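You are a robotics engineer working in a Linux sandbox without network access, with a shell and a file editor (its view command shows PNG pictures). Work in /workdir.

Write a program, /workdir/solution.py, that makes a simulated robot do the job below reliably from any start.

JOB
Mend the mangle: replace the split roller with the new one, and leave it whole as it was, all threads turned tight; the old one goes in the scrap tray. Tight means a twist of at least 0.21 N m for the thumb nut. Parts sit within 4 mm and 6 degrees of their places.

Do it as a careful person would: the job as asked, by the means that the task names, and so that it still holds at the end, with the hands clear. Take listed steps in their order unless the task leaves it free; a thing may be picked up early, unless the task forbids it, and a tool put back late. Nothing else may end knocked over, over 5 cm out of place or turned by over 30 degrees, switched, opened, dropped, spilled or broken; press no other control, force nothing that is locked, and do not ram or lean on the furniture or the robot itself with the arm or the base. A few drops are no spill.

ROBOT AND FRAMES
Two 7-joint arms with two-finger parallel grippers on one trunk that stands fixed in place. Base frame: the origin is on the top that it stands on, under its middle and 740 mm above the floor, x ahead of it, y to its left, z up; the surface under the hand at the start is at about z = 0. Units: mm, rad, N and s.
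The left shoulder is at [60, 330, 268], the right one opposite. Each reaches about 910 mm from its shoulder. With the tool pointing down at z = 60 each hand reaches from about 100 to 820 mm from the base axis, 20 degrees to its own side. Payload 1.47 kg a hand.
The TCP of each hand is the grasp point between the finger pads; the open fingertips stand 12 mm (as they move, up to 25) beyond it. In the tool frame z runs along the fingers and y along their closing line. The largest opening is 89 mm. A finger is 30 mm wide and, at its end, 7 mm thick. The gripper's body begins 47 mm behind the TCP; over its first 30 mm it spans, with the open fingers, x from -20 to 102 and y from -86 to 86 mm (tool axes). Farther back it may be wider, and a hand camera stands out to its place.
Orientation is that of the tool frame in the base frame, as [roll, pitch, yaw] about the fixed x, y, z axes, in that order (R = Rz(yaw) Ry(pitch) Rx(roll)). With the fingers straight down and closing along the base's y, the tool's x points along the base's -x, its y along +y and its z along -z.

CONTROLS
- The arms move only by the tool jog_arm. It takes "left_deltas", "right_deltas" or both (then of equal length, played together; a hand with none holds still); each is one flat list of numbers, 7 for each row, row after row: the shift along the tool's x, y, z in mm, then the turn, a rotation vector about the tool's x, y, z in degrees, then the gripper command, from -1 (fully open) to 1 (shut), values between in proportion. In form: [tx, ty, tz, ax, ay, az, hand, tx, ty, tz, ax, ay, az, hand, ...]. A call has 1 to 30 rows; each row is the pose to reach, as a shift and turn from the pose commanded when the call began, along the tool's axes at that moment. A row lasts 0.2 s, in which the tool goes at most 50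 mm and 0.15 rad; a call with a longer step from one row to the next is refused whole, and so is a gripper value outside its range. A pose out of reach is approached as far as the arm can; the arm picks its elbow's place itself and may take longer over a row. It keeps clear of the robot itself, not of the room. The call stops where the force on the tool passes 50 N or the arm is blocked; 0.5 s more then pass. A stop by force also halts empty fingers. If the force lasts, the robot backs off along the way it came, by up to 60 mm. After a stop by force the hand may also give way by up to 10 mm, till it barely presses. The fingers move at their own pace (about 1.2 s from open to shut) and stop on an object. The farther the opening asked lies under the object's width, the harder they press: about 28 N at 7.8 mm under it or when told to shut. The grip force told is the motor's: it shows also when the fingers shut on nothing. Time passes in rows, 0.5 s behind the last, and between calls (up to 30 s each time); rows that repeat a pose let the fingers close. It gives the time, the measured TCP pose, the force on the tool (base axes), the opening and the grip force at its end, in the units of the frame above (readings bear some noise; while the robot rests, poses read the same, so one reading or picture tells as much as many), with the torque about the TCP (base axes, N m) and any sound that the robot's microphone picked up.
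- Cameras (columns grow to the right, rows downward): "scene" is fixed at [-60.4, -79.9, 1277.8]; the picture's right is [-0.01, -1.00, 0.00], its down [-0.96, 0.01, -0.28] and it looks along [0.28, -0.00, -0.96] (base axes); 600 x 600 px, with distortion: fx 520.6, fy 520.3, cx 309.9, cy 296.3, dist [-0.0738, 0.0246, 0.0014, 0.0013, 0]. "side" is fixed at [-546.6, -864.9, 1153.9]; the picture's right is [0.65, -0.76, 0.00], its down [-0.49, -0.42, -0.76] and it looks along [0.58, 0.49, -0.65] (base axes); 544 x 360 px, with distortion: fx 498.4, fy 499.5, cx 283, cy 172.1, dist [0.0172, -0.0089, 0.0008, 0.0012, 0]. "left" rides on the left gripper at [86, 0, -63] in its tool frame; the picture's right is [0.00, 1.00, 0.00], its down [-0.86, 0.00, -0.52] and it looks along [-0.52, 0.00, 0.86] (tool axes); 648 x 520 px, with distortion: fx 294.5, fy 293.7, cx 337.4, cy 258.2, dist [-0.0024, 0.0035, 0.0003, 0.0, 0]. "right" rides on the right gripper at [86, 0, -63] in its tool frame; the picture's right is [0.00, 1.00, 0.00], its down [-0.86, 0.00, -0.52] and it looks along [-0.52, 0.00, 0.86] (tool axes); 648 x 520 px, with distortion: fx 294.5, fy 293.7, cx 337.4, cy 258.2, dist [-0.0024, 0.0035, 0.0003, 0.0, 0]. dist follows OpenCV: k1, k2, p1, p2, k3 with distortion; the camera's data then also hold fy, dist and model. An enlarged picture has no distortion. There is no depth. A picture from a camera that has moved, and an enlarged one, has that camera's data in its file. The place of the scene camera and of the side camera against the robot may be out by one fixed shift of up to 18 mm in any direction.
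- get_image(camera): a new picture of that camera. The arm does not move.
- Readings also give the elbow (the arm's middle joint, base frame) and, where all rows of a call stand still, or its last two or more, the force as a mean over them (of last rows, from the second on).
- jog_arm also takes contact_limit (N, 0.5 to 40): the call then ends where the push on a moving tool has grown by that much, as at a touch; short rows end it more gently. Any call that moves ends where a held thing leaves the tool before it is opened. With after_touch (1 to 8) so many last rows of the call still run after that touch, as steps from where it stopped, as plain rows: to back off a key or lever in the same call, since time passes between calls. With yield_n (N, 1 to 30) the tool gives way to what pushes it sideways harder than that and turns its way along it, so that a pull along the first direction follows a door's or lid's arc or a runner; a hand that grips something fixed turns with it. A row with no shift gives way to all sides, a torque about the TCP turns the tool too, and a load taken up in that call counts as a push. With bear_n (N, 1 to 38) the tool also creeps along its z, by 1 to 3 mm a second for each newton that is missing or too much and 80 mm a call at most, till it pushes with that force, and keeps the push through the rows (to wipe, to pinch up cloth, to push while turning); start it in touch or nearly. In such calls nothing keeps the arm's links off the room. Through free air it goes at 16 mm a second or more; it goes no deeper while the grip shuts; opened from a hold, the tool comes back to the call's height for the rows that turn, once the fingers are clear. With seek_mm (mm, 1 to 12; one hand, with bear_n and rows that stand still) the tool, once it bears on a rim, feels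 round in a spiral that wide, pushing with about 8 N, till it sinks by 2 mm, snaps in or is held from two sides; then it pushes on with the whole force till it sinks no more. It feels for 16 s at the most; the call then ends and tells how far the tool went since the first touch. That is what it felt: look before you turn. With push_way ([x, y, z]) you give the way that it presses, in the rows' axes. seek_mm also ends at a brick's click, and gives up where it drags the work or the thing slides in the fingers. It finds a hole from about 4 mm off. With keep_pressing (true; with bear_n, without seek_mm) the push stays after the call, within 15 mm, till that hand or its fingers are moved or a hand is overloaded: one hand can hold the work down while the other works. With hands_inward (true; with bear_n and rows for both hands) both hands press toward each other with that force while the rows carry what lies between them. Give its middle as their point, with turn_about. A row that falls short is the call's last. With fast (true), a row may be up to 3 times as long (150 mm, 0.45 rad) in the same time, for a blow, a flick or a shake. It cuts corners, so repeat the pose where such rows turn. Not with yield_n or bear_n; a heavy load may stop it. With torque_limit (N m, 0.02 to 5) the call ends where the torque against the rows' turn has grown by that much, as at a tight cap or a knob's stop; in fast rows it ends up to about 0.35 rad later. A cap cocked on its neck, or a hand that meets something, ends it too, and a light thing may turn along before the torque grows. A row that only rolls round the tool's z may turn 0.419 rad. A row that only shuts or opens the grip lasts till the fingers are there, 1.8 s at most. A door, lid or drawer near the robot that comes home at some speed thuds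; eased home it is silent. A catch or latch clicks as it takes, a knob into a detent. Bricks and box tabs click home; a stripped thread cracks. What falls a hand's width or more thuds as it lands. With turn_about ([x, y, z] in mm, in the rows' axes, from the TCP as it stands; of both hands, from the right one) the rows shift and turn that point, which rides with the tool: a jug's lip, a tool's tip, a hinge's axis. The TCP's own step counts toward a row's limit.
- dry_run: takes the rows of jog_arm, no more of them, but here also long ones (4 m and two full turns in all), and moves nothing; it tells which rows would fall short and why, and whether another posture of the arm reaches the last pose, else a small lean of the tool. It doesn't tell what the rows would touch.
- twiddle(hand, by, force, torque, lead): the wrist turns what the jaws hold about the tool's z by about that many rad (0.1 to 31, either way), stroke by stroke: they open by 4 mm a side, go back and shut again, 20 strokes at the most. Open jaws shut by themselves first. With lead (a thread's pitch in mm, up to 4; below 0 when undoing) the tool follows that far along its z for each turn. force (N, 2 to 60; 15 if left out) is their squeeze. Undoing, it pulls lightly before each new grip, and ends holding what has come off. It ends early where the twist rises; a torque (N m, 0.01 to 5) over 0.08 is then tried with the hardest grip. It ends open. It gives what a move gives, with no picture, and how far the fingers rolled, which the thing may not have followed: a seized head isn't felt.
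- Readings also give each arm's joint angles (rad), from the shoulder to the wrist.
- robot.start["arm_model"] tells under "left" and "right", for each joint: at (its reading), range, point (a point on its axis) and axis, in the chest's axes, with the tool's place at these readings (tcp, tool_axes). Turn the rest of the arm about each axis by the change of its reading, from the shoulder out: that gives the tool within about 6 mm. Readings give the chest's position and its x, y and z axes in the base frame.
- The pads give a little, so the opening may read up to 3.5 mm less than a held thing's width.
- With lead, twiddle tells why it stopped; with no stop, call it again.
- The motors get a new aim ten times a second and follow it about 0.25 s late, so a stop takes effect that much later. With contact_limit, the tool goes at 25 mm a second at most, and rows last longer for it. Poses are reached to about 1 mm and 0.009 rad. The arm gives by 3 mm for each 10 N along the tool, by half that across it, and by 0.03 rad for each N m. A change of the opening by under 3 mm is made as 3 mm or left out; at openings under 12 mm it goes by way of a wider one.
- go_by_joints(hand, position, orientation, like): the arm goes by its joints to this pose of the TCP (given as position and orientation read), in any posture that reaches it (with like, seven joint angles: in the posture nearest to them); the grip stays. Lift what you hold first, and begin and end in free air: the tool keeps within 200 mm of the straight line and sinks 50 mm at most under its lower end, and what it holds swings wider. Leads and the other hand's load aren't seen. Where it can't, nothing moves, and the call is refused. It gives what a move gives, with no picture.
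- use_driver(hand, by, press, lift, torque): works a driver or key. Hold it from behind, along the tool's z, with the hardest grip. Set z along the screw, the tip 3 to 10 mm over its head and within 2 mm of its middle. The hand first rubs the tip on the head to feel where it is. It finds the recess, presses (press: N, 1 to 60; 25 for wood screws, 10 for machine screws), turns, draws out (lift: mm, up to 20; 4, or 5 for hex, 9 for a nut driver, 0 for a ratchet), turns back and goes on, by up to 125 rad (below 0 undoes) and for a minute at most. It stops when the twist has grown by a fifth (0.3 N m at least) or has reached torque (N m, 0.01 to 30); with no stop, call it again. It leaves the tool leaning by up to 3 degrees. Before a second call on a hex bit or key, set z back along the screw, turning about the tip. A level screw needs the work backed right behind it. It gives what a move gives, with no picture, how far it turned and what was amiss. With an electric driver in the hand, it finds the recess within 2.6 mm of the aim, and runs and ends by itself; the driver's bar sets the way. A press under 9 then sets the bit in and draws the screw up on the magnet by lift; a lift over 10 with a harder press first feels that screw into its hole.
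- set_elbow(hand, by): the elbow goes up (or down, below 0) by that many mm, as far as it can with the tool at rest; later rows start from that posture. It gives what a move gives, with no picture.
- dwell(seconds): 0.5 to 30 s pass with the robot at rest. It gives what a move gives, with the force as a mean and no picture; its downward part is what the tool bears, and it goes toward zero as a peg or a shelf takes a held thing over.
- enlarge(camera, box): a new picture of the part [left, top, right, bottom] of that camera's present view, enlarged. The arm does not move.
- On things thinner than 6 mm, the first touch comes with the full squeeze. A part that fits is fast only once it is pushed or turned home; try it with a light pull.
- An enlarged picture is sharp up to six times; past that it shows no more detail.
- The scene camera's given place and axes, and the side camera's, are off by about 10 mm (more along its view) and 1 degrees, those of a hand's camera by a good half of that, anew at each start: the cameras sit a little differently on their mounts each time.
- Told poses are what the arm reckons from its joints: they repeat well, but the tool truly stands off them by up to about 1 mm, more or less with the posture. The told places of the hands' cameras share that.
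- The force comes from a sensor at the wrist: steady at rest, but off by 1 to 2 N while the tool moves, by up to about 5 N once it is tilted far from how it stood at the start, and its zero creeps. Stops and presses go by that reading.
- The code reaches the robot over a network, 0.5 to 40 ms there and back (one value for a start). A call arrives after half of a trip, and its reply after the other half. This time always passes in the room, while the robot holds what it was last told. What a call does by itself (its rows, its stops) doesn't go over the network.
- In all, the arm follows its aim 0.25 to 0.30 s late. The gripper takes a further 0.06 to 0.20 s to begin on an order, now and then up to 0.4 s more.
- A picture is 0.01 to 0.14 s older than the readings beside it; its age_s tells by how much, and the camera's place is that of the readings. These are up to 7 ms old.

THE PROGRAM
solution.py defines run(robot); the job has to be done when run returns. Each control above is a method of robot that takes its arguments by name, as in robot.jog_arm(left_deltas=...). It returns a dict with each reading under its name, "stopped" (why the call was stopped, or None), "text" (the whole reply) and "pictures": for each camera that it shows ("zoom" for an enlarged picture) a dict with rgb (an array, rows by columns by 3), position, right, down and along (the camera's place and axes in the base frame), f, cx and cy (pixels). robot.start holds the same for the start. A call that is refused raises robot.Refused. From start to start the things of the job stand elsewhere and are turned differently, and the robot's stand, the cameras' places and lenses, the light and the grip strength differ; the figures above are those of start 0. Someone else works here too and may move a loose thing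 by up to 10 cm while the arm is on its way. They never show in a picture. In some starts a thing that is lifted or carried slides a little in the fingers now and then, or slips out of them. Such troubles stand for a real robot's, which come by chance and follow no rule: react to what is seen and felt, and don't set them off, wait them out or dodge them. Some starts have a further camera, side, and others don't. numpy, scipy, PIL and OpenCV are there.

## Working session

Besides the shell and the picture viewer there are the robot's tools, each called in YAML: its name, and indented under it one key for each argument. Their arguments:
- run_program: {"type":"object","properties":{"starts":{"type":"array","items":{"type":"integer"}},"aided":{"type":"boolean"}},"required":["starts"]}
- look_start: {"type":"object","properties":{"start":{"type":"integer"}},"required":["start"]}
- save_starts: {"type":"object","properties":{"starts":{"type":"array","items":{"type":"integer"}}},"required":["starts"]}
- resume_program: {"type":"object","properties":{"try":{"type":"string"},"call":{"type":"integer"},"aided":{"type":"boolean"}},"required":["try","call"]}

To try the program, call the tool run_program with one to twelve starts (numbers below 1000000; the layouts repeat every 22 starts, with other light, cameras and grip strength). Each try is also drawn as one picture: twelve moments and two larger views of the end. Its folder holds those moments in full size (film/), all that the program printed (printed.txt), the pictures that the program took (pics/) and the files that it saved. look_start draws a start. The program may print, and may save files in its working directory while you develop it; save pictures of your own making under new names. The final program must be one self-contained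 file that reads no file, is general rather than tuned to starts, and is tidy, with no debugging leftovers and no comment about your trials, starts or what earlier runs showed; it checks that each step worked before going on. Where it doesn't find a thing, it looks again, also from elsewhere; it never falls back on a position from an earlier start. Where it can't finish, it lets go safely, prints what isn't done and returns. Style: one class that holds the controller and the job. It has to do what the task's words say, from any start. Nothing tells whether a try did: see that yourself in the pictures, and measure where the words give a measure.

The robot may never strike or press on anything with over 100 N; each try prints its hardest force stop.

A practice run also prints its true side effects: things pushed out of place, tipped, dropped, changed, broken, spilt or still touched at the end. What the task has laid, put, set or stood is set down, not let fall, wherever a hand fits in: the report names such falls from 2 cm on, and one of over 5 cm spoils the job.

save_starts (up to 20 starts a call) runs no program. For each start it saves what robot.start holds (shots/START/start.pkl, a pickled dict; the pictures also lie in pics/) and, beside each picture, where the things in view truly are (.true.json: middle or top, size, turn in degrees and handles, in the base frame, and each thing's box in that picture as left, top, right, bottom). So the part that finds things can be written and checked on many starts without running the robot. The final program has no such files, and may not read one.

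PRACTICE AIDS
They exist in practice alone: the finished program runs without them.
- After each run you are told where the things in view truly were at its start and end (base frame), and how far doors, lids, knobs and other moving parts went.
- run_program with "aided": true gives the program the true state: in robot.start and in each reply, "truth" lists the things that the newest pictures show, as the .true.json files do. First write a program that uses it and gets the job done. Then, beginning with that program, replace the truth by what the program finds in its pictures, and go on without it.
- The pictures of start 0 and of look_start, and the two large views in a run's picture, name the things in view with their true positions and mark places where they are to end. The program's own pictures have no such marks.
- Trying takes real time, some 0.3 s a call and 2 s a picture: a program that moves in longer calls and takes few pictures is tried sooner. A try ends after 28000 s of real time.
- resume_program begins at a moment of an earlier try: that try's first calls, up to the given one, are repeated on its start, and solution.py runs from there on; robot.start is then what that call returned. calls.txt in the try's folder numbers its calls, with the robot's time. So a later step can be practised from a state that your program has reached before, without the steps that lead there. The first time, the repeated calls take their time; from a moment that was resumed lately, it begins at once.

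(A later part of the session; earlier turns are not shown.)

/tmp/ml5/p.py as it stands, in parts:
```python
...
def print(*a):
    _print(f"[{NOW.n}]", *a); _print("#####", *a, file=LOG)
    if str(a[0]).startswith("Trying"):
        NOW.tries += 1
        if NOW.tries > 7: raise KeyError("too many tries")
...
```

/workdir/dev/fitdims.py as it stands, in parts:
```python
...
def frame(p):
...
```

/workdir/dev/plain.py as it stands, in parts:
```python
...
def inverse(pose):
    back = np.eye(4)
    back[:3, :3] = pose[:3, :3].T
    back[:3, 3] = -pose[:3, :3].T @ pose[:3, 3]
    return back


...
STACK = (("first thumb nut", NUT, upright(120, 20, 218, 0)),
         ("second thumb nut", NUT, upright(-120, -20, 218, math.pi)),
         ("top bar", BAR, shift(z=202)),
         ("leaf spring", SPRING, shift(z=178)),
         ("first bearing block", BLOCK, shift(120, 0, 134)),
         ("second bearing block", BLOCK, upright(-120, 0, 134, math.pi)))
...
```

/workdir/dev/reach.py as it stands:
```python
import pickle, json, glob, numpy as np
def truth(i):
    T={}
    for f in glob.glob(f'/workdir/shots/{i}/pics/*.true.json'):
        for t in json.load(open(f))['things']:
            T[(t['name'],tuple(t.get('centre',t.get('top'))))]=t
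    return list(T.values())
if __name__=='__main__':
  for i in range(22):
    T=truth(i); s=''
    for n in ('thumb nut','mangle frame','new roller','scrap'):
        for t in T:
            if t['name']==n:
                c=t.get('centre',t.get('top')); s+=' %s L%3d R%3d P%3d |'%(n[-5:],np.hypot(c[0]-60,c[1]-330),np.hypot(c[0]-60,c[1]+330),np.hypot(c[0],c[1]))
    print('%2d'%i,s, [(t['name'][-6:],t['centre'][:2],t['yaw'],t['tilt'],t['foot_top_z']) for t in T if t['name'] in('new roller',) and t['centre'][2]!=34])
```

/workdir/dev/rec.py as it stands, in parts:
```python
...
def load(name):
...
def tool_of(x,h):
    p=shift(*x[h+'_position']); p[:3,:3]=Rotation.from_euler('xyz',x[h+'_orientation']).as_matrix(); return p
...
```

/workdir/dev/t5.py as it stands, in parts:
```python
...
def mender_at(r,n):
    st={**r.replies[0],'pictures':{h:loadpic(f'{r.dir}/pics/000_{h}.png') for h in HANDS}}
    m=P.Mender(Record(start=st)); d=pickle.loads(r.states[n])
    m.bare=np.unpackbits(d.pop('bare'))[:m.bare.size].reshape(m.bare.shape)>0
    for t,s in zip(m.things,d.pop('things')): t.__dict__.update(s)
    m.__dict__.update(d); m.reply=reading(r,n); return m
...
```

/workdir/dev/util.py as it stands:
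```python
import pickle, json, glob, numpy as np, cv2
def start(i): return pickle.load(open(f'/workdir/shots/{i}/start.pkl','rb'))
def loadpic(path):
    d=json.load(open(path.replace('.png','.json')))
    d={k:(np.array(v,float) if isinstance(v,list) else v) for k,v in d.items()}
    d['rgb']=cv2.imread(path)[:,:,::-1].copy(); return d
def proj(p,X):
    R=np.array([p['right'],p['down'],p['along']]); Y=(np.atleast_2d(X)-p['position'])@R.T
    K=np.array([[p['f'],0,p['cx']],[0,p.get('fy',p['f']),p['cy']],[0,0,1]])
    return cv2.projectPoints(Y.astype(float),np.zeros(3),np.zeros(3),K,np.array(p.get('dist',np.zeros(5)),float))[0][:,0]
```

```bash
cd /workdir; cat dev/mock.py | head -330
```

```text
"""Offline stand-in for the robot: kinematics, crude contacts, crude pictures."""
import sys, time, math, importlib.util, itertools, traceback, os
sys.path.insert(0,'/workdir/dev')
import numpy as np, cv2
cv2.setNumThreads(1)
from scipy.spatial.transform import Rotation
from types import SimpleNamespace as R
spec=importlib.util.spec_from_file_location('plain',os.environ.get('PLAIN','/workdir/dev/plain.py')); P=importlib.util.module_from_spec(spec); spec.loader.exec_module(P)
from reach import truth
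from util import start
DEG=math.pi/180
np.set_printoptions(precision=2,suppress=True,linewidth=200)
COL=dict(table=(150,178,135),floor=(150,85,40),blue=(50,70,115),wood=(228,185,120),pale=(222,216,208),brass=(205,175,60),steel=(110,110,112),old=(160,115,50),black=(35,35,33),white=(240,232,228),tray=(195,190,188),red=(190,50,40))
def faces_of(body):
    if not hasattr(body,'faces'):
        body.faces=[]
        for pl in body.planes:
            on=body.corners[np.abs(body.corners@pl[:3]+pl[3])<1e-2]
            if len(on)<3: continue
            c=on.mean(0); u=on[0]-c; u/=np.linalg.norm(u); v=np.cross(pl[:3],u)
            body.faces.append((on[np.argsort(np.arctan2((on-c)@v,(on-c)@u))],pl))
    return body.faces
class Refused(Exception): pass
class Mock:
    Refused=Refused
    def __init__(s,i,seed=0,trouble=0.0,verbose=False):
        s.rng=np.random.default_rng(seed*100+i); s.st=start(i); s.t=0; s.verbose=verbose; s.trouble=trouble
        s.calls=0; s.pics=0; s.notes=[]; s.cpu=0; s.cpu0=None; s.keep=None; s.force=os.environ.get("FORCE","").split(); s.shove=int(os.environ.get("SHOVE",0))
        chest=P.shift(*s.st['chest position']); chest[:3,:3]=Rotation.from_matrix(np.array(s.st['chest axes']).T).as_matrix()
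        s.arms={h:P.arm_of(s.st['arm_model'][h],chest) for h in P.HANDS}
        s.q={h:np.array(s.st[h+'_joint angles'],float) for h in P.HANDS}
        s.cmd={h:s.fk(h) for h in P.HANDS}; s.meas=dict(s.cmd)
        s.off={h:P.shift(*s.rng.normal(size=3)*0.4) for h in P.HANDS}
        s.w={h:88.8 for h in P.HANDS}; s.F={h:np.zeros(3) for h in P.HANDS}; s.Tz={h:0.0 for h in P.HANDS}
        s.mount={h:P.pose_of(np.r_[s.rng.normal(size=3)*3.3,s.rng.normal(size=3)*0.006]) for h in P.HANDS}
        s.cam=P.shift(86,0,-63); s.cam[:3,:3]=Rotation.from_matrix(np.array([[0,1,0],[-0.8555,0,-0.518],[-0.518,0,0.8555]]).T).as_matrix()
        T={t['name']:t for t in truth(i)}; B=i%22 in(6,10,12,16)
        m=T['mangle frame']; s.M=P.upright(*m['centre'][:2],0,m['yaw']*DEG)
        n=T['new roller']; rest={1:(350,-250),5:(300,-400),6:(850,50),7:(300,-500),10:(850,50),18:(300,-500)}.get(i%22,n['centre'][:2])
        s.RT=P.upright(*rest,0,math.pi/2*B); tr=T['scrap']
        def th(name,kind,pose,colour,seat=None): return R(name=name,kind=kind,form=kind.form,pose=pose,colour=colour,seat=seat,hand=None,held=None,turns=0.0,threaded=False,twist=0.0)
        s.things=[th('frame',P.FRAME,s.M,'pale'),th('tray',P.TRAY,P.upright(*tr['top'][:2],0,(tr['yaw']+90)*DEG),'tray'),th('rest',P.REST,s.RT,'wood'),
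                  th('leaflet',P.LEAFLET,s.RT@P.upright(265,-50,0,-math.pi/2),'pale')]
        for name,kind,seat in P.STACK:
            s.things.append(th(name,kind,s.M@seat,{id(P.NUT):'brass',id(P.BAR):'wood',id(P.SPRING):'steel',id(P.BLOCK):'brass'}[id(kind)],seat))
            if kind is P.NUT: s.things[-1].threaded=True; s.things[-1].twist=0.25
        s.things+=[th('old',P.ROLLER,s.M@P.ROLLER_SEAT,'old',P.ROLLER_SEAT),th('new',P.ROLLER,P.upright(*n['centre'],n['yaw']*DEG),'pale',P.ROLLER_SEAT)]
        s.table=P.box((-420,350),(-310,940),(-20,0)); s.floor=P.box((-3000,3000),(-3000,3000),(-760,-740))
        s.start=s.reply(pictures=P.HANDS); s.start['arm_model']=s.st['arm_model']; s.cpu0=time.process_time()
    def note(s,text):
        if not s.notes or s.notes[-1][1][:30]!=text[:30]:
            s.notes.append((s.calls,text)); print('   !! call',s.calls,'t %.0f'%s.t,text)
    def fk(s,h,q=None): return P.link_poses(s.arms[h],s.q[h] if q is None else q)[6]@s.arms[h].tool
    def true(s,h): return s.off[h]@s.meas[h]
    def held(s,h): return next((t for t in s.things if t.hand==h),None)
    def enter(s):
        d=time.process_time()-s.cpu0; s.cpu+=d; s.t+=min(d,30); s.calls+=1
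        if s.verbose and d>3: print('      cpu %.1f before call'%d,s.calls)
    def reply(s,stopped=None,text='',pictures=()):
        r=dict(stopped=stopped,t=s.t,text=text,pictures={h:s.render(h) for h in pictures})
        r['chest position']=s.st['chest position']; r['chest axes']=s.st['chest axes']
        for h in P.HANDS:
            r[h+'_position']=s.meas[h][:3,3].round(1).tolist(); r[h+'_orientation']=list(Rotation.from_matrix(s.meas[h][:3,:3]).as_euler('xyz').round(3))
            t=s.held(h); f=s.F[h]-(P.UP*t.kind.weight if t and not t.threaded else 0)
            r[h+'_force']=(f+s.rng.normal(size=3)*0.25).round(1).tolist(); r[h+'_ft_torque']=[0,0,round(-s.Tz[h]+s.rng.normal()*0.005,2)]
            r[h+'_width']=round(s.w[h],1); r[h+'_finger_force']=28.0 if t else 0.0; r[h+'_joint angles']=list(s.q[h].round(3))
        s.cpu0=time.process_time()
        return r
    # pictures
    def render(s,h):
        s.pics+=1
        W,H,f,cx,cy=648,520,294.5,337.4,258.2; C=s.true(h)@s.cam@s.mount[h]; back=P.inverse(C)
        img=np.zeros((H,W,3),np.float32); inv=np.zeros((H,W),np.float32); X=(np.arange(W,dtype=np.float32)-cx)/f; Y=(np.arange(H,dtype=np.float32)-cy)/f
        light=np.array([0.3,0.2,0.93])
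        def draw(body,pose,colour):
            T=back@pose
            for pts,pl in faces_of(body):
                n=T[:3,:3]@pl[:3]; d=pl[3]-n@T[:3,3]
                if d<=0: continue
                q=P.moved(T,pts)
                if q[:,2].min()<8:
                    if q[:,2].max()<8: continue
                    out=[]
                    for a,b in zip(q,np.roll(q,-1,0)):
                        if a[2]>=8: out.append(a)
                        if (a[2]>=8)!=(b[2]>=8): out.append(a+(b-a)*(8-a[2])/(b[2]-a[2]))
                    q=np.array(out)
                px=q[:,:2]/q[:,2:]*f+(cx,cy)
                x0,y0=np.maximum(np.floor(px.min(0)).astype(int)-1,0); x1,y1=np.minimum(np.ceil(px.max(0)).astype(int)+2,(W,H))
                if x1<=x0 or y1<=y0: continue
                xs=np.arange(x0,x1,dtype=np.float32)[None]; ys=np.arange(y0,y1,dtype=np.float32)[:,None]
                e=np.roll(px,-1,0)-px; L=np.linalg.norm(e,axis=1); sg=np.sign((px[:,0]*e[:,1]-px[:,1]*e[:,0]).sum())
                m=np.ones((y1-y0,x1-x0),bool)
                for p,v,l in zip(px,e,L):
                    if l>1e-6: m&=(np.float32(sg*v[0]/l)*(ys-np.float32(p[1]))-np.float32(sg*v[1]/l)*(xs-np.float32(p[0])))>=-0.01
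                z=-(n[0]*X[None,x0:x1]+n[1]*Y[y0:y1,None]+n[2])/d
                m&=z>inv[y0:y1,x0:x1]
                inv[y0:y1,x0:x1][m]=z[m]; img[y0:y1,x0:x1][m]=np.array(COL[colour])*(0.72+0.28*(pose[:3,:3]@pl[:3])@light)
        draw(s.floor,np.eye(4),'floor'); draw(s.table,s.RT,'table')
        for t in s.things:
            for b in t.form.solids:
                c=t.colour
                if t.name=='frame': c=b.colour or ('steel' if b.radius<20 else 'pale')
                elif t.kind is P.ROLLER and b.colour is None: c='steel'
                draw(b,t.pose,c)
        for b in P.finger_shape(s.w[h]).solids[:6]: draw(b,s.true(h),'black')
        for g in P.HANDS:
            balls=P.arm_balls(s.arms[g],s.q[g],P.hand_balls(s.w[g]) if g!=h else np.zeros((0,4)))
            for c,r,l in zip(P.moved(back,balls.centres),balls.radii,balls.links):
                if c[2]>r+20 and (g!=h or l<4):
                    u,v=c[:2]/c[2]*f+(cx,cy); rr=r*f/c[2]; x0,y0,x1,y1=max(0,int(u-rr)),max(0,int(v-rr)),min(W,int(u+rr)+1),min(H,int(v+rr)+1)
                    if x1>x0 and y1>y0:
                        m=(np.hypot(np.arange(x0,x1)[None]-u,np.arange(y0,y1)[:,None]-v)<rr)&(1/(c[2]-r/2)>inv[y0:y1,x0:x1])
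                        inv[y0:y1,x0:x1][m]=1/(c[2]-r/2); img[y0:y1,x0:x1][m]=COL['white']
        img=cv2.GaussianBlur(img,(0,0),0.8)+s.rng.standard_normal((H,W,3),np.float32)*2
        told=s.meas[h]@s.cam; rgb=np.clip(img,0,255).astype(np.uint8)
        if s.keep: cv2.imwrite(f'{s.keep}/{s.calls:03d}_{h}.png',rgb[:,:,::-1])
        return dict(rgb=rgb,position=told[:3,3],right=told[:3,0],down=told[:3,1],along=told[:3,2],f=f,cx=cx,cy=cy)
    def get_image(s,camera):
        s.enter(); s.t+=0.05; return {k:v for k,v in s.reply(pictures=[camera]).items() if k in('pictures','text','stopped')}
    def dwell(s,seconds):
        s.enter(); s.t+=seconds; return s.reply()
    # physics
    def support(s,t,pose):
        """height at which the part's origin is stopped"""
        L=P.inverse(s.M)@pose
        if abs(L[0,3])<150 and abs(L[1,3])<80 and t.seat is not None:
            seats=[x.seat for x in s.things if x.kind is t.kind]
            ends=[[e,0,0] for e in (-120,120)] if P.is_long(t.kind) else [[0,0,0]] if t.kind is P.NUT else [[e,0,0] for e in (-12,12)]
            miss=min(np.abs(P.moved(L,ends)[::d,:2]-P.moved(seat,ends)[:,:2]).max() for seat in seats for d in ((1,-1) if P.is_long(t.kind) else (1,)))
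            if t.inside or miss<{id(P.BAR):1.4,id(P.NUT):0.6}.get(id(t.kind),t.kind.play*1.2):
                if L[2,3]<t.kind.entry-0.3: t.inside=True
                if L[2,3]>t.kind.entry+0.3: t.inside=False
                return t.seat[2,3]+6*(t.kind is P.NUT)
            if miss<25: return t.kind.entry
        L=P.inverse(s.things[1].pose)@pose
        stand=-(t.form.corners@pose[2,:3]).min()
        if abs(L[0,3])<155 and abs(L[1,3])<55: return stand+4
        return stand
    def fingers(s,h,g):
        want=(1-g)*44.5; t=s.held(h); T=s.true(h); w0=s.w[h]
        if t and want>t.kind.width+0.5:
            t.hand=None; s.F[h]=np.zeros(3); s.Tz[h]=0
            if not t.threaded: s.land(t)
            t=None
        if t: return 0
        s.w[h]=want
        for t in s.things[4:]:
            L=P.inverse(T)@t.pose; c=P.moved(L,(0,0,t.kind.pinch-3*(P.tilt(t.pose)>0.5 and t.kind is P.BLOCK)))
            if P.is_long(t.kind) and abs(L[0,0])>0.3: c=c-L[:3,0]*c[0]/L[0,0]*(abs(c[0])<90)
            if t.hand is None and want<t.kind.width<=w0+1 and abs(c[1])<8 and abs(c[0])<14 and -5<c[2]<26:
                if t.name.endswith('spring') and s.things[6].hand is None and P.gap(s.things[6].pose,s.M@s.things[6].seat)[0]<5: continue
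                yaw=0 if t.kind is P.NUT else -math.asin(L[1,0])*np.sign(L[0,0]) if P.is_long(t.kind) else 0
                yaw=-yaw
                if abs(yaw)>0.3: continue
                inside=P.gap(t.pose,s.M@t.seat)[0]<12 or t.threaded
                t.inside=inside
                if abs(c[1])>3 or abs(yaw)>0.05: s.note(f'sloppy grip of {t.name}: {c} {yaw:.3f}')
                if not t.threaded: L=P.shift(c[0],0,c[2])@P.turn(z=-yaw*(t.kind is not P.ROLLER))@P.shift(*-c)@L
                t.hand,t.held=h,L; s.w[h]=t.kind.width; break
        return abs(s.w[h]-w0)/75+0.25 if abs(s.w[h]-w0)>1 else 0
    def land(s,t):
        z=s.support(t,t.pose)
        if t.name=='new' and P.gap(t.pose,s.RT)[0]<60: z=34
        if t.pose[2,3]-z>3: s.note(f'{t.name} fell {t.pose[2,3]-z:.0f}')
        fell=t.pose[2,3]-z>10
        if len(t.kind.rests)>1 and z<60:
            rest=max(t.kind.rests,key=lambda r:r[2,:3]@t.pose[2,:3])
            if rest[2,:3]@t.pose[2,:3]<0.985: s.note(f'{t.name} let go tilted')
            if fell and t.kind is P.SPRING: t.pose=P.upright(*t.pose[:2,3],0,P.heading(t.pose)+s.rng.normal()*0.2+math.pi*s.rng.integers(2))@t.kind.rests[1]
            elif fell: rest=t.kind.rests[s.rng.integers(len(t.kind.rests))]; t.pose=P.upright(*t.pose[:2,3],0,s.rng.uniform(0,6.28))@rest
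            else: t.pose=P.upright(*t.pose[:2,3],0,P.heading(t.pose@P.inverse(rest)))@rest
        else: t.pose=P.upright(*t.pose[:2,3],z,P.heading(t.pose))
        if t.inside and t.kind is P.NUT: t.threaded,t.turns,t.twist=True,6.0,0.0
    def step(s,h,goal,rolled):
        arm=s.arms[h]; q=s.q[h][None]
        for _ in range(4): q,ok=P.step_towards(arm,q,goal[None])
        lim=np.array(s.st['arm_model'][h]['range']).T; q=np.clip(q[0],lim[0]+0.02,lim[1]-0.02); q[3]=max(q[3],0.45)
        s.q[h]=q; pose=s.fk(h); short=P.gap(pose,goal)[0]>3 or P.gap(pose,goal)[1]>0.05
        pose=pose@P.pose_of(np.r_[s.rng.normal(size=3)*0.3,s.rng.normal(size=3)*(0.003,0.003,0.002)]); s.F[h]=np.zeros(3); t=s.held(h)
        if t:
            want=s.off[h]@pose@t.held
            if t.kind is P.NUT and not t.threaded and t.inside and want[2,3]<224.5 and rolled>0: t.threaded,t.turns,t.twist=True,6.0,0.0
            if t.threaded:
                t.turns-=rolled/2/math.pi
                t.twist=max(0,-t.turns*2*math.pi*0.6); s.Tz[h]=t.twist
                seat=min((s.M@x.seat for x in s.things if x.kind is P.NUT),key=lambda x:P.gap(x,t.pose)[0])
                t.pose=P.raised(seat,min(6,max(t.turns,0))); d=t.pose[:3,3]-want[:3,3]
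                if t.turns>6 and d[2]<-0.3: t.threaded=False; t.pose=want
                else: s.F[h]=d*(6.7,6.7,3.3); pose=P.shift(*d)@pose
            else:
                pen=s.support(t,want)-want[2,3]
                if pen>0: s.F[h]=np.array([0,0,3.3*pen]); pose=P.raised(pose,pen); want=P.raised(want,pen)
                t.pose=want
        s.meas[h]=pose
        return short
    def check(s,h):
        t=s.held(h); b=P.arm_balls(s.arms[h],s.q[h],P.hand_balls(s.w[h])); mv=b.links>0
        if (b.centres[:,2]-b.radii)[mv].min()<-1: s.note(f'{h} hits table')
        for x in s.things:
            if x.hand is None:
                room=P.room_to_boxes(b.centres,b.radii,x.kind.boxes,x.pose)
                if room[mv].min()<(-3.4 if x.kind is P.NUT or x.kind is P.BLOCK else -1.5): s.note(f'{h} link {b.links[mv][room[mv].argmin()]} hits {x.name} by {-room[mv].min():.1f}')
                if t and not t.inside and not t.threaded:
                    pts=P.moved(P.inverse(x.pose)@t.pose,t.form.points[::5])
                    d=max(P.depth_in(body,pts).max() for body in x.form.solids)
                    if d>3.2+3*(x.name=='rest'): s.note(f'{t.name} hits {x.name} by {d:.1f}')
        o=P.HANDS[1-P.HANDS.index(h)]; ob=P.arm_balls(s.arms[o],s.q[o],P.hand_balls(s.w[o]))
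        if P.room_to_balls(b.centres[mv],b.radii[mv],ob.centres,ob.radii)<0: s.note('arms meet')
    def rows(s,left_deltas,right_deltas,limit=True):
        h='left' if left_deltas is not None else 'right'; rows=np.array(left_deltas or right_deltas,float).reshape(-1,7)
        if not 1<=len(rows)<=30 or np.abs(rows[:,6]).max()>1 or not np.isfinite(rows).all(): raise Refused(f'bad rows {len(rows)} {rows[:,6]}')
        poses=[P.pose_of(np.r_[r[:3],r[3:6]*DEG]) for r in rows]
        for a,b in zip([np.eye(4)]+poses,poses):
            six=P.six_of(P.inverse(a)@b); roll=np.linalg.norm(six[3:5])<1e-3
            if limit and (np.linalg.norm(six[:3])>50 or np.linalg.norm(six[3:])>(0.419 if roll else 0.15)): raise Refused(f'long step {six}')
        return h,rows,poses
    def jog_arm(s,left_deltas=None,right_deltas=None,contact_limit=None,torque_limit=None,bear_n=None,seek_mm=None):
        s.enter()
        if seek_mm:
            h='left' if left_deltas else 'right'; t=s.held(h); seat=min((s.M@x.seat for x in s.things if x.kind is P.NUT),key=lambda x:P.gap(x,t.pose)[0])
            s.cmd[h]=P.shift(*seat[:3,3]+(0,0,5)-t.pose[:3,3])@s.meas[h]; t.inside=True; s.step(h,s.cmd[h],0); s.cmd[h]=s.meas[h]; s.t+=5; return s.reply('sank')
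        pass; h,rows,poses=s.rows(left_deltas,right_deltas); base=s.cmd[h]; f0=s.F[h].copy(); t0=s.Tz[h]; stopped=None; text=''; prev=np.eye(4); t_in=s.t
        for r,rel in zip(rows,poses):
            lastz=s.meas[h][2,3]; six=P.six_of(P.inverse(prev)@rel); d=np.linalg.norm(six[:3]); wait=s.fingers(h,r[6])
            s.t+=max(0.2,d/25*(contact_limit is not None),wait*(d<1e-6 and np.linalg.norm(six[3:])<1e-6))
            n=max(1,math.ceil(d/0.5) if contact_limit else 1,math.ceil(abs(six[5])/0.03) if torque_limit else 1)
            for k in range(1,n+1):
                goal=base@prev@P.pose_of(six*k/n)
                if s.step(h,goal,six[5]/n): text='fell short'; s.note(f'{h} fell short')
                s.cmd[h]=goal if not text else s.fk(h)
                if np.linalg.norm(s.F[h])>50: stopped='force'; s.note('force stop')
                if contact_limit and np.linalg.norm(s.F[h]-f0)>contact_limit and np.linalg.norm(s.F[h])>np.linalg.norm(f0): stopped='contact'
                if torque_limit and s.Tz[h]-t0>torque_limit: stopped='torque'
                if stopped: break
            prev=rel; s.check(h); t=s.held(h)
            forced=t and any(f in t.name for f in s.force) and t.pose[2,3]<120 and d>25 and all(P.room_to_boxes(P.moved(t.pose,t.form.points)*(1,1,0)+(0,0,3),np.zeros(len(t.form.points)),o.kind.boxes,o.pose).min()>12 for o in s.things if o is not t) and s.rng.random()<0.6
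            if forced: s.force.remove(next(f for f in s.force if f in t.name))
            if t and not t.inside and not t.threaded and d>20 and (forced or s.rng.random()<s.trouble):
                if forced or s.rng.random()<0.5: s.note(f'(trouble) {t.name} slips out'); t.hand=None; s.w[h]=0; s.land(t)
                else: s.note(f'(trouble) {t.name} slides'); t.held=P.shift(*s.rng.uniform(-4,4,3)*(1,0,0.5))@P.turn(y=s.rng.uniform(-.06,.06))@t.held
            if not t and d>20 and s.meas[h][2,3]>300 and s.rng.random()<s.trouble/5:
                loose=[x for x in s.things[4:] if x.hand is None and x.pose[2,3]<25]
                if loose: x=loose[s.rng.integers(len(loose))]; x.pose=P.shift(*s.rng.uniform(-40,40,2))@x.pose@P.turn(z=s.rng.uniform(-.4,.4)); s.note(f'(trouble) {x.name} moved')
            if not t and s.shove:
                for x in s.things[4:]:
                    if x.hand is None and x.pose[2,3]<25 and P.gap(x.pose,s.meas[h])[0]<110 and s.meas[h][2,3]<lastz-5 and s.shove and s.rng.random()<0.5:
                        for _ in range(50):
                            a=s.rng.uniform(0,6.28); new=P.shift(*s.rng.uniform(30,100)*np.array([math.cos(a),math.sin(a)]))@x.pose@P.turn(z=s.rng.uniform(-.4,.4))
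                            if x.kind is P.BLOCK: new=P.upright(*new[:2,3],0,P.heading(new))@x.kind.rests[s.rng.choice([0,1,2,1,2,3,4,5])]
                            pts=P.moved(new,x.form.points[::3])
                            if all(P.room_to_boxes(pts,np.zeros(len(pts)),o.kind.boxes,o.pose).min()>8 for o in s.things if o is not x) and P.depth_in(s.table,P.moved(P.inverse(s.RT),pts*(1,1,0)-(0,0,10))).min()>0:
                                x.pose=new; s.shove-=1; s.note(f'(trouble) {x.name} shoved, tilt {P.tilt(new)/DEG:.0f} x up {new[2,0]:.1f}'); break
            if stopped: break
        s.t+=0.5+0.5*bool(stopped)
        if s.verbose>1: print(f'      {s.calls} t {s.t:.1f} +{s.t-t_in:.1f} {h} {len(rows)} rows ->',s.meas[h][:3,3].round(1),'yaw %.0f'%(P.heading(s.meas[h])/DEG),'w',round(s.w[h]),stopped or '',[f.name for f in traceback.extract_stack()[:-1] if f.name not in('jog','drive','<module>','run','mend','one')][-3:])
        return s.reply(stopped,text)
    def dry_run(s,left_deltas=None,right_deltas=None):
        s.enter(); h,rows,poses=s.rows(left_deltas,right_deltas,False); poses=[s.cmd[h]@p for p in poses]
        path=[p for a,b in zip([s.cmd[h]]+poses,poses) for p in P.straight(a,b)]; s.calls-=0
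        return s.reply(text='every row is in reach' if P.follow(s.arms[h],s.q[h],[path])[1].all() else 'row would fall short')
    def go_by_joints(s,hand,position,orientation,like=None):
        s.enter(); goal=P.shift(*position); goal[:3,:3]=Rotation.from_euler('xyz',orientation).as_matrix(); q=np.array(like)[None]
        for _ in range(10): q,ok=P.step_towards(s.arms[hand],q,goal[None])
        if not ok[0]: raise Refused('no posture')
        for qq in np.linspace(s.q[hand],q[0],20): s.q[hand]=qq; s.step(hand,s.fk(hand),0); s.check(hand)
        s.cmd[hand]=goal; s.t+=3.5
        if s.verbose>1: print(f'      {s.calls} t {s.t:.1f} {hand} by joints',q[0])
        return s.reply()
    def verdict(s):
        bad=[]
        for t in s.things[4:]:
            if t.name=='old':
                if np.abs(P.moved(P.inverse(s.things[1].pose),t.pose[:3,3])-(0,0,26)).max()>15: bad.append('old')
            elif min(P.gap(s.M@x.seat,t.pose)[0] for x in s.things if x.kind is t.kind)>4 or t.hand: bad.append(t.name)
            elif t.kind is P.NUT and t.twist<0.23: bad.append('loose')
        return bad
def one(i,seed=0,trouble=0.0,verbose=0,keep=None):
    m=Mock(i,seed,trouble,verbose); m.keep=keep; t=time.time()
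    if verbose<1: P.print=lambda x:None if x.startswith('Done') else print('   ',m.calls,x)
    else: P.print=lambda x:print(f'  [{m.calls} t {m.t:.0f} cpu {m.cpu:.0f}]',x)
    try: P.run(m)
    except Exception: traceback.print_exc()
    print(f'== start {i}: bad {m.verdict()} notes {len(m.notes)} sim {m.t:.0f} cpu {m.cpu:.0f} calls {m.calls} pics {m.pics} real {time.time()-t:.0f}',flush=True)
    return m
if __name__=='__main__':
    import argparse; a=argparse.ArgumentParser(); a.add_argument('starts',type=int,nargs='*'); a.add_argument('-v',type=int,default=0); a.add_argument('-s',type=int,default=0); a.add_argument('-t',type=float,default=0); a.add_argument('-k'); a=a.parse_args()
    if a.k: os.system(f'rm -rf {a.k}; mkdir -p {a.k}')
    for i in a.starts: one(i,a.s,a.t,a.v,a.k)
```

```bash
cd /workdir; python3 - <<'E'
import sys; sys.path.insert(0,'dev')
import rec
r=rec.load('018_start111')
for c in (36,37,38,39,40,41,42):
    x=r.replies[c]; print(c,x['name'],x.get('stopped'),x['text'][:1500].replace('\n',' | '))
    print()
E
grep -c "out of reach" runs/018*/calls.txt; python3 - <<'E'
import sys,re,collections; sys.path.insert(0,'/workdir/dev')
import rec
C=collections.Counter()
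for s in range(100,112):
    r=rec.load(f'018_start{s}')
    for i,x in enumerate(r.replies[1:]):
        if x['name']=='jog_arm':
            for l in x['text'].split('\n'):
                k=re.sub(r'[-0-9.]+','N',l)[:200]
                if not re.match(r'(left|right) (position|orientation|force|ft_torque|width|finger_force|joint angles|elbow|mean force)|(left|right)_',k): C[k]+=1
for k,v in C.most_common(): print(v,k)
E
```

```text
36 dry_run None every row is in reach

37 dry_run None left hand would fall short: row 13, 14, 15, 16, 17, 18 (row 13: the arm would meet the robot's body; short by 0.0 mm and 0.14 rad; another posture of the arm reaches the last pose)

38 dry_run None left hand would fall short: row 13, 14, 15, 16 (row 13: the arm would meet the robot's body; short by 0.0 mm and 0.14 rad; another posture of the arm reaches the last pose)

39 dry_run None left hand would fall short: row 13, 14 (row 13: the arm would meet the robot's body; short by 0.0 mm and 0.14 rad; another posture of the arm reaches the last pose)

40 dry_run None every row is in reach

41 jog_arm None t: 55.3 | left_position: [202.6, 361.5, 247.1] | left_orientation: [3.14, -0.002, -2.718] | left_force: [-0.1, 0.4, -0.5] | left_ft_torque: [-0.07, -0.01, 0.01] | left_width: 40.1 | left_finger_force: 0.2 | left_joint angles: [0.077, -1.318, -0.162, 2.808, -0.157, 1.648, -2.695] | left_elbow: [-209.2, 358.9, 392.1] | left hand out of reach, approached as far as the arm can: row 7 (row 7: the arm would meet the robot's body; short by 0.0 mm and 0.07 rad) | right_position: [249.1, -580.0, 450.1] | right_orientation: [-3.138, 0.002, -1.747] | right_force: [-0.5, -0.3, 0.1] | right_ft_torque: [0.03, -0.07, 0.0] | right_width: 88.7 | right_finger_force: 0.0 | right_joint angles: [0.297, -0.723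, -0.656, 1.803, -0.442, 1.913, 1.363] | right_elbow: [-86.0, -408.0, 515.0] | left joints allow a turn about the tool's z of: [0.0, -2.618] | chest position: [-0.1, -0.1, 268.3] | chest axes: [[1.0, 0.0, 0.0], [0.0, 1.0, 0.0], [0.0, 0.0, 1.0]]

42 jog_arm None t: 56.2 | left_position: [202.2, 361.7, 246.6] | left_orientation: [-3.141, 0.0, -2.716] | left_force: [-0.1, 0.5, -0.4] | left_ft_torque: [-0.08, -0.01, 0.01] | left_width: 40.1 | left_finger_force: 0.0 | left_joint angles: [0.075, -1.321, -0.162, 2.81, -0.159, 1.648, -2.695] | left_elbow: [-210.0, 358.9, 391.1] | left hand out of reach, approached as far as the arm can: row 2 (row 2: the arm would meet the robot's body; short by 0.0 mm and 0.401 rad) | right_position: [249.1, -580.0, 450.1] | right_orientation: [-3.138, 0.002, -1.747] | right_force: [-0.4, -0.3, 0.1] | right_ft_torque: [0.04, -0.05, 0.0] | right_width: 88.7 | right_finger_force: 0.0 | right_joint angles: [0.297, -0.724, -0.656, 1.803, -0.442, 1.913, 1.363] | right_elbow: [-86.0, -408.0, 515.0] | left joints allow a turn about the tool's z of: [0.0, -2.618] | chest position: [-0.1, -0.1, 268.3] | chest axes: [[1.0, 0.0, 0.0], [0.0, 1.0, 0.0], [0.0, 0.0, 1.0]]

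runs/018_start100/calls.txt:0
runs/018_start101/calls.txt:0
runs/018_start102/calls.txt:0
runs/018_start103/calls.txt:0
runs/018_start104/calls.txt:0
runs/018_start105/calls.txt:0
runs/018_start106/calls.txt:0
runs/018_start107/calls.txt:0
runs/018_start108/calls.txt:0
runs/018_start109/calls.txt:0
runs/018_start110/calls.txt:0
runs/018_start111/calls.txt:0
2300 t: N
2300 chest position: [N, N, N]
2300 chest axes: [[N, N, N], [N, N, N], [N, N, N]]
1277 right joints allow a turn about the tool's z of: [N, N]
1023 left joints allow a turn about the tool's z of: [N, N]
290 head pan, tilt: [N, N]
97 stopped in row N (right hand): the force on the tool changed by as much as was asked; the commanded pose now lies on the row's line, as far along as the tool got
84 stopped in row N (left hand): the force on the tool changed by as much as was asked; the commanded pose now lies on the row's line, as far along as the tool got
26 stopped in row N (right hand): the torque grew by the amount asked; the commanded pose is now the measured one
16 stopped in row N (left hand): the torque grew by the amount asked; the commanded pose is now the measured one
8 left hand out of reach, approached as far as the arm can: row N (row N: the arm would meet the robot's body; short by N mm and N rad)
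6 the right tool went since the first touch: [N, N, N]
5 stopped in row N (right hand): it sank and bears again, or is held from two sides; the commanded pose is now the measured one
4 stopped in row N (left hand): the held thing left the tool; the commanded pose is now the measured one
3 the left upper arm leant on something, up to N N
3 hardest press of base, trunk or arm so far: N N
3 heard: thud
2 the left tool went since the first touch: [N, N, N]
2 stopped in row N (left hand): it sank and bears again, or is held from two sides; the commanded pose is now the measured one
1 stopped in row N (right hand): the held thing left the tool; the commanded pose is now the measured one
```

```bash
cd /workdir; cat dev/t10.py dev/t11.py; python3 dev/t10.py 018_start101 018_start103 018_start104 018_start106 018_start107 018_start108 018_start109 2>&1 | cut -c1-260
```

```text
import sys,warnings,re; warnings.simplefilter('ignore'); sys.path.insert(0,'/workdir/dev')
from t5 import *
for name in sys.argv[1:]:
    r=load(name); log=open(r.dir+'/log.txt').read().split('\n')
    fs=[f for f in r.fits if f['name']=='ROLLER' and f['who']=='<genexpr>' or f['name']=='ROLLER' and f['who']=='sits']
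    if not fs: continue
    c=fs[-1]['n']; m=mender_at(r,c); v=view_at(r,m,c); seat=fs[-1]['guess']
    fit=fit_pose([v],ROLLER.form,seat,[3,1,1,.002,.002,.002],seat,m.shapes_but(m.new)[1])
    fr=m.frame.pose; sign=np.sign(seat[:3,0]@fr[:3,0])
    out=f'{name} roller x {sign*six_of(inverse(seat)@fit.pose)[0]:+.1f} share {fit.share:.2f}'
    # block insertions
    cur=[]
    for l in log:
        if 'feel_in>lower' in l: cur.append(float(re.search(r'-> \[[-\d.]+, [-\d.]+, ([-\d.]+)',l).group(1)))
        if l.startswith('##### Done'):
            if 'back the' in l and 'block' in l: out+=f"  {'+x' if 'first' in l else '-x'} block: {len(cur)} {cur[:2]}"
            if 'new roller' in l: out+=f" roller lowers {cur}"
            cur=[]
    print(out)
import sys,warnings,re; warnings.simplefilter('ignore'); sys.path.insert(0,'/workdir/dev')
from t5 import *
# for every insertion: where the first aim was against where the tool ended, in the mangle's axes
for name in sys.argv[1:]:
    r=load(name); log=open(r.dir+'/log.txt').read().split('\n')
    cur=[]; seen=[]
    fr=mender_at(r,max(r.states)).frame.pose
    for l in log:
        if l.strip().startswith('mangle ('): seen.append(l)
        mm=re.match(r'(\d+) t\d+ (cpu\S+ )?([LR]) jog_ (\S+)',l)
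        if mm and mm.group(4) in('feel_in>lower','feel_in>move','let_go>grip'):
            if not cur: s0=seen[-1]
            cur.append((int(mm.group(1)),'left' if mm.group(3)=='L' else 'right',mm.group(4)))
        if l.startswith('##### Done'):
            cur=cur[[c[2] for c in cur].index('feel_in>move'):] if any(c[2]=='feel_in>move' for c in cur) else []
            if cur and ' put ' in l:
                c,h,_=cur[1]; a=tool_of(r.replies[c],h); n=sum(c[2]=='feel_in>lower' for c in cur)
                m=mender_at(r,c); aim=m.aims[h]
                e=tool_of(r.replies[cur[-1][0]],h)
                d=fr[:3,:3].T@(a[:3,3]-e[:3,3]); d2=fr[:3,:3].T@(aim[:3,3]-e[:3,3])
                nums=np.array(re.findall(r'-?\d+\.\d+',s0)[:12],float); ds=fr[:2,:2].T@(nums[6:8]-nums[0:2]); df=fr[:2,:2].T@(nums[0:2]-fr[:2,3])
                print(name[-3:],h[0],l[16:-1][-24:].ljust(24),'lowers',n,'entry-end',d[:2],'yaw %.1f'%(wrapped(heading(a)-heading(e))/DEG),'| seen-filter',ds,'%.1f'%(nums[11]-nums[5]),'filter-final',df, 'call',c)
            cur=[]
018_start101 roller x +0.9 share 0.81 roller lowers [141.3]  -x block: 1 [190.3]  +x block: 17 [197.9, 198.0]
018_start103 roller x -0.9 share 0.80 roller lowers [211.4, 168.4, 140.9]  -x block: 12 [198.2, 198.4]  +x block: 2 [226.2, 190.3]
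018_start104 roller x +0.0 share 0.81 roller lowers [141.1]  -x block: 1 [190.6]  +x block: 1 [190.7]
018_start106 roller x +0.5 share 0.94 roller lowers [213.1, 211.6, 212.6, 212.5, 140.6]  -x block: 11 [198.6, 198.2]  +x block: 1 [190.5]
018_start107 roller x +1.7 share 0.88 roller lowers [213.9, 213.2, 213.5, 213.3, 210.9, 211.1, 211.9, 210.9, 178.2, 140.2]  -x block: 1 [194.4]  +x block: 3 [197.6, 190.4]
018_start108 roller x -1.2 share 0.90 roller lowers [141.3]  -x block: 9 [196.7, 196.7]  +x block: 2 [250.6, 190.2]
018_start109 roller x +1.6 share 0.92 roller lowers [212.5, 209.2, 207.7, 142.7, 140.3]  -x block: 1 [190.6]  +x block: 4 [198.1, 196.9]
```

```bash
cd /workdir; python3 - <<'E' 2>&1 | cut -c1-200
import sys,warnings,re; warnings.simplefilter('ignore'); sys.path.insert(0,'/workdir/dev')
from t5 import *
for s,which in ((101,'first'),(103,'second'),(106,'second'),(108,'second'),(109,'first'),(107,'first')):
    r=load(f'018_start{s}'); log=open(r.dir+'/log.txt').read().split('\n')
    fr=mender_at(r,max(r.states)).frame.pose
    seat=fr@(STACK[4][2] if which=='first' else STACK[5][2])
    cur=[]
    for l in log:
        mm=re.match(r'(\d+) t\d+ (cpu\S+ )?([LR]) jog_ (\S+)',l)
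        if mm and mm.group(4) in('feel_in>lower','let_go>grip'): cur.append((int(mm.group(1)),'left' if mm.group(3)=='L' else 'right',mm.group(4)))
        if l.startswith('##### Done'):
            if f'back the {which} bearing' in l:
                print('==',s,which)
                for c,h,n in cur:
                    t=tool_of(r.replies[c],h); L=inverse(seat)@t
                    F=seat[:3,:3].T@np.array(r.replies[c][h+'_force']); T=seat[:3,:3].T@np.array(r.replies[c][h+'_ft_torque'])
                    print(c,n[-6:],L[:3,3].round(1),'axis',(L[:3,2]*57.3).round(1)[:2],'F',F.round(1),'T',T.round(2),'STOP' if r.replies[c]['stopped'] else '')
            cur=[]
E
```

```text
== 101 first
226 >lower [ 0.6 -1.  63.9] axis [ 0.1 -0.1] F [ 0.2  0.7 -0.5] T [-0.08 -0.07  0.01] STOP
228 >lower [ 0.8 -0.4 64. ] axis [ 0.2 -0.1] F [-0.5  0.4  0.3] T [ 0.03 -0.12  0.01] STOP
230 >lower [ 0.9 -0.6 64.1] axis [-0.1  0.2] F [-0.7  0.7 -0.1] T [-0.02 -0.1   0.02] STOP
232 >lower [ 0.5 -0.7 63.5] axis [ 0.6 -0. ] F [-0.7  0.6 -0.5] T [-0.04 -0.11  0.  ] STOP
234 >lower [ 0.3 -0.1 64.4] axis [-0.  -0.1] F [ 1.4 -2.  -0.9] T [-0.11 -0.14  0.  ] STOP
236 >lower [ 0.5 -0.8 64.1] axis [-0.1  0.2] F [ 0.3  0.5 -1. ] T [-0.04 -0.12  0.  ] STOP
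244 >lower [ 0.2 -0.8 64.4] axis [ 0.2 -0.1] F [ 0.4  0.6 -0.9] T [-0.1  -0.08  0.01] STOP
246 >lower [ 0.6 -0.7 64. ] axis [ 0.2 -0.1] F [-0.1  0.9  0.2] T [-0.05 -0.06  0.  ] STOP
248 >lower [ 0.6 -0.8 64.1] axis [-0.1  0.4] F [-1.   0.9 -0.4] T [-0.09 -0.07  0.01] STOP
250 >lower [ 0.5 -0.8 63.7] axis [ 0.2 -0.1] F [-0.6  1.1 -0.7] T [-0.09 -0.16  0.02] STOP
252 >lower [ 0.2 -0.3 64.3] axis [ 0.2 -0.1] F [ 0.3  0.4 -0.5] T [-0.08 -0.09  0.  ] STOP
254 >lower [ 0.3 -0.6 64.1] axis [ 0.2 -0.1] F [ 0.5  0.3 -1.1] T [-0.01 -0.1   0.  ] STOP
260 >lower [ 0.9 -0.8 64.2] axis [-0.2 -0. ] F [-0.6  1.2 -0.1] T [-0.11 -0.1   0.  ] STOP
262 >lower [ 0.7 -0.1 63.7] axis [ 0.2 -0. ] F [-0.5  0.9 -0.1] T [-0.07 -0.1   0.02] STOP
264 >lower [ 0.7 -0.2 63.7] axis [ 0.2 -0. ] F [-0.8  0.3  0.1] T [-0.03 -0.09  0.01] STOP
266 >lower [ 0.7 -0.3 62.7] axis [ 0.3 -0.1] F [-0.7 -0.6 -2.5] T [-0.12 -0.14  0.02] STOP
268 >lower [ 0.7 -0.3 56.8] axis [-0.1 -0.1] F [-0.1  0.5  0.2] T [-0.05 -0.06  0.  ] STOP
269 o>grip [ 0.5  0.7 56.9] axis [-0.1 -0.1] F [-0.5  0.3 -0.6] T [-0.05 -0.09  0.  ] 
== 103 second
216 >lower [ 0.7  1.4 64.2] axis [ 0. -0.] F [ 0.2 -0.2  0.2] T [-0.03 -0.03 -0.01] STOP
218 >lower [ 1.1  1.4 64.4] axis [-0.5 -0. ] F [ 0.4 -0.4  0.2] T [ 0.01 -0.03 -0.02] STOP
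220 >lower [-0.2  1.2 64.7] axis [-0. -0.] F [ 0.4 -0.7  0.1] T [ 0.03 -0.02 -0.  ] STOP
222 >lower [ 1.2  1.2 63.7] axis [-0. -0.] F [-0.4 -0.5  0. ] T [ 0.02 -0.07 -0.01] STOP
224 >lower [ 1.1  0.9 64. ] axis [-0.4 -0.1] F [-0.4 -0.8  0.1] T [-0.01 -0.06 -0.02] STOP
226 >lower [ 1.1  1.  63.6] axis [ 0.1 -0.1] F [-0.4 -0.9  0.4] T [-0.   -0.07 -0.01] STOP
234 >lower [  0.7   2.4 116.9] axis [ 0.  -0.6] F [-0.5 -0.  -1.3] T [-0.01 -0.07 -0.01] STOP
236 >lower [ 0.7  1.7 63.9] axis [ 0.1 -1.1] F [ 0.2 -1.1 -0.1] T [-0.03 -0.02  0.  ] STOP
238 >lower [ 1.1  1.7 63.8] axis [-0.4 -1.2] F [ 0.4 -0.8  0. ] T [-0.02 -0.02 -0.01] STOP
240 >lower [ 0.6  1.6 63.8] axis [ 0.1 -0.6] F [ 0.2 -0.5  0.3] T [ 0.02 -0.05 -0.01] STOP
242 >lower [ 0.9  1.7 63.9] axis [-0.4 -1.2] F [ 0.4 -0.4  0. ] T [0. 0. 0.] STOP
244 >lower [ 0.9  1.6 56.5] axis [ 0.1 -0.6] F [ 1.1 -2.   4.4] T [-0.05 -0.    0.  ] 
245 o>grip [ 0.9  1.6 56.5] axis [ 0.1 -0.7] F [-0.3 -0.1 -0.1] T [-0.01 -0.04  0.  ] 
== 106 second
230 >lower [-0.1  0.8 64.5] axis [0.1 0.1] F [ 0.8  0.1 -0.1] T [-0.04  0.01  0.01] STOP
232 >lower [ 0.1  0.8 64.1] axis [0.1 0.1] F [ 0.7 -0.2 -0.2] T [-0.05 -0.03  0.01] STOP
234 >lower [-0.3  0.9 64.6] axis [-0.2 -0.4] F [ 0.9 -0.2  0.1] T [-0.04 -0.    0.01] STOP
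236 >lower [ 0.2  0.9 64. ] axis [0.2 0.1] F [ 0.9 -0.6 -0.2] T [-0.04 -0.04  0.02] STOP
238 >lower [ 0.4  0.4 64.2] axis [-0.1 -0.2] F [ 0.6  0.3 -0.1] T [-0.01 -0.02  0.  ] STOP
240 >lower [ 0.5  0.7 64. ] axis [ 0.1 -0.2] F [ 0.9 -0.1 -0.5] T [-0.03 -0.05  0.01] STOP
248 >lower [ 0.   0.9 64.2] axis [-0.1 -0.2] F [ 0.6 -0.1 -0.4] T [-0.04 -0.04  0.01] STOP
250 >lower [ 0.5  1.3 64. ] axis [-0.1 -0.2] F [ 1.1  0.4 -0.5] T [-0.06 -0.03  0.  ] STOP
252 >lower [ 0.1  0.7 64.1] axis [0.2 0.2] F [ 1.1  0.1 -0.3] T [-0.09 -0.01  0.01] STOP
254 >lower [ 1.1  0.8 63.8] axis [-0.6 -0. ] F [-0.  -0.1  0.2] T [-0.05 -0.04  0.  ] STOP
256 >lower [ 1.1  0.5 56.7] axis [-0.1 -0.1] F [0.1 0.8 0.5] T [ 0.02 -0.    0.  ] STOP
257 o>grip [ 1.1  0.5 56.6] axis [-0.1 -0.1] F [ 0.   0.2 -0.1] T [-0.03  0.   -0.  ] 
== 108 second
237 o>grip [-404.4  363.2  -93.3] axis [ 36.  -20.6] F [-0.9  0.6  1. ] T [0.01 0.   0.01] 
253 >lower [ 0.5  0.2 62.6] axis [-0.1 -0.1] F [-0.6 -0.2  0.5] T [ 0.02 -0.03 -0.03] STOP
255 >lower [ 0.5  0.2 62.6] axis [-0.1 -0.3] F [-1.  -0.3  0.9] T [ 0.02 -0.05 -0.03] STOP
257 >lower [ 0.4  0.1 62.4] axis [-0.4 -0.2] F [ 0.3 -0.2  1.2] T [-0.01 -0.06 -0.02] STOP
259 >lower [ 0.5  0.1 62.6] axis [-0.4  0.3] F [-0.6 -0.1  0.5] T [-0.02 -0.02  0.01] STOP
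261 >lower [ 0.2  0.1 62.2] axis [ 0.2 -0.2] F [-0.6  0.   0.6] T [-0.    0.02 -0.01] STOP
263 >lower [ 0.3  0.2 62.3] axis [-0.2 -0.3] F [-1.1 -0.8  0.7] T [ 0.   -0.08  0.  ] STOP
271 >lower [ 0.5  0.2 62. ] axis [0.  0.2] F [-0.   0.1  0.1] T [-0.    0.03 -0.01] STOP
273 >lower [ 0.6  0.5 62.5] axis [-0.4 -0.3] F [-0.7 -0.4  0.8] T [ 0.02 -0.03 -0.01] STOP
275 >lower [ 0.2  0.4 55.4] axis [ 0.2 -0.3] F [ 0.7 -0.1  1. ] T [ 0.01 -0.04  0.  ] STOP
276 o>grip [-1.   0.  55.3] axis [ 0.2 -0.3] F [0.1 0.  0.2] T [ 0.02  0.01 -0.01] 
== 109 first
237 >lower [ 0.4 -0.9 63.9] axis [-0.3  0.1] F [ 0.3 -0.3 -0. ] T [ 0.04 -0.06  0.  ] STOP
239 >lower [ 0.7 -1.  62.7] axis [0.2 0. ] F [-0.3 -0.1 -1.5] T [ 0.02 -0.04  0.01] STOP
241 >lower [ 1.3 -1.  63. ] axis [-0.3  0.1] F [-1.4  0.1 -2.4] T [ 0.03 -0.07 -0.02] STOP
243 >lower [ 1.2 -1.  56.2] axis [-0.3  0.1] F [ 0.4 -0.3  0.6] T [ 0.04 -0.04 -0.  ] STOP
244 o>grip [ 1.2 -1.  56.2] axis [-0.3  0.1] F [-0.1 -0.3  0.1] T [ 0.04 -0.01  0.01] 
== 107 first
301 >lower [-0.   0.9 63.6] axis [ 0.2 -0.1] F [ 1.4 -0.3 -1.8] T [ 0.03 -0.03  0.02] STOP
303 >lower [ 0.5  0.4 56.4] axis [-0.3  0.1] F [0.9 0.2 0.2] T [0.06 0.05 0.01] STOP
304 o>grip [-0.2  1.4 56.3] axis [-0.3  0.1] F [ 0.5 -0.2 -0.4] T [0.01 0.08 0.01] 
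324 >lower [ 0.1 -0.3 55.3] axis [-0.4 -0.2] F [ 0.1  0.2 -0. ] T [-0.    0.06  0.01] STOP
325 o>grip [ 0.1 -0.3 55.3] axis [-0.4 -0.2] F [ 0.4 -0.3 -0.5] T [0.03 0.09 0.02] 
```

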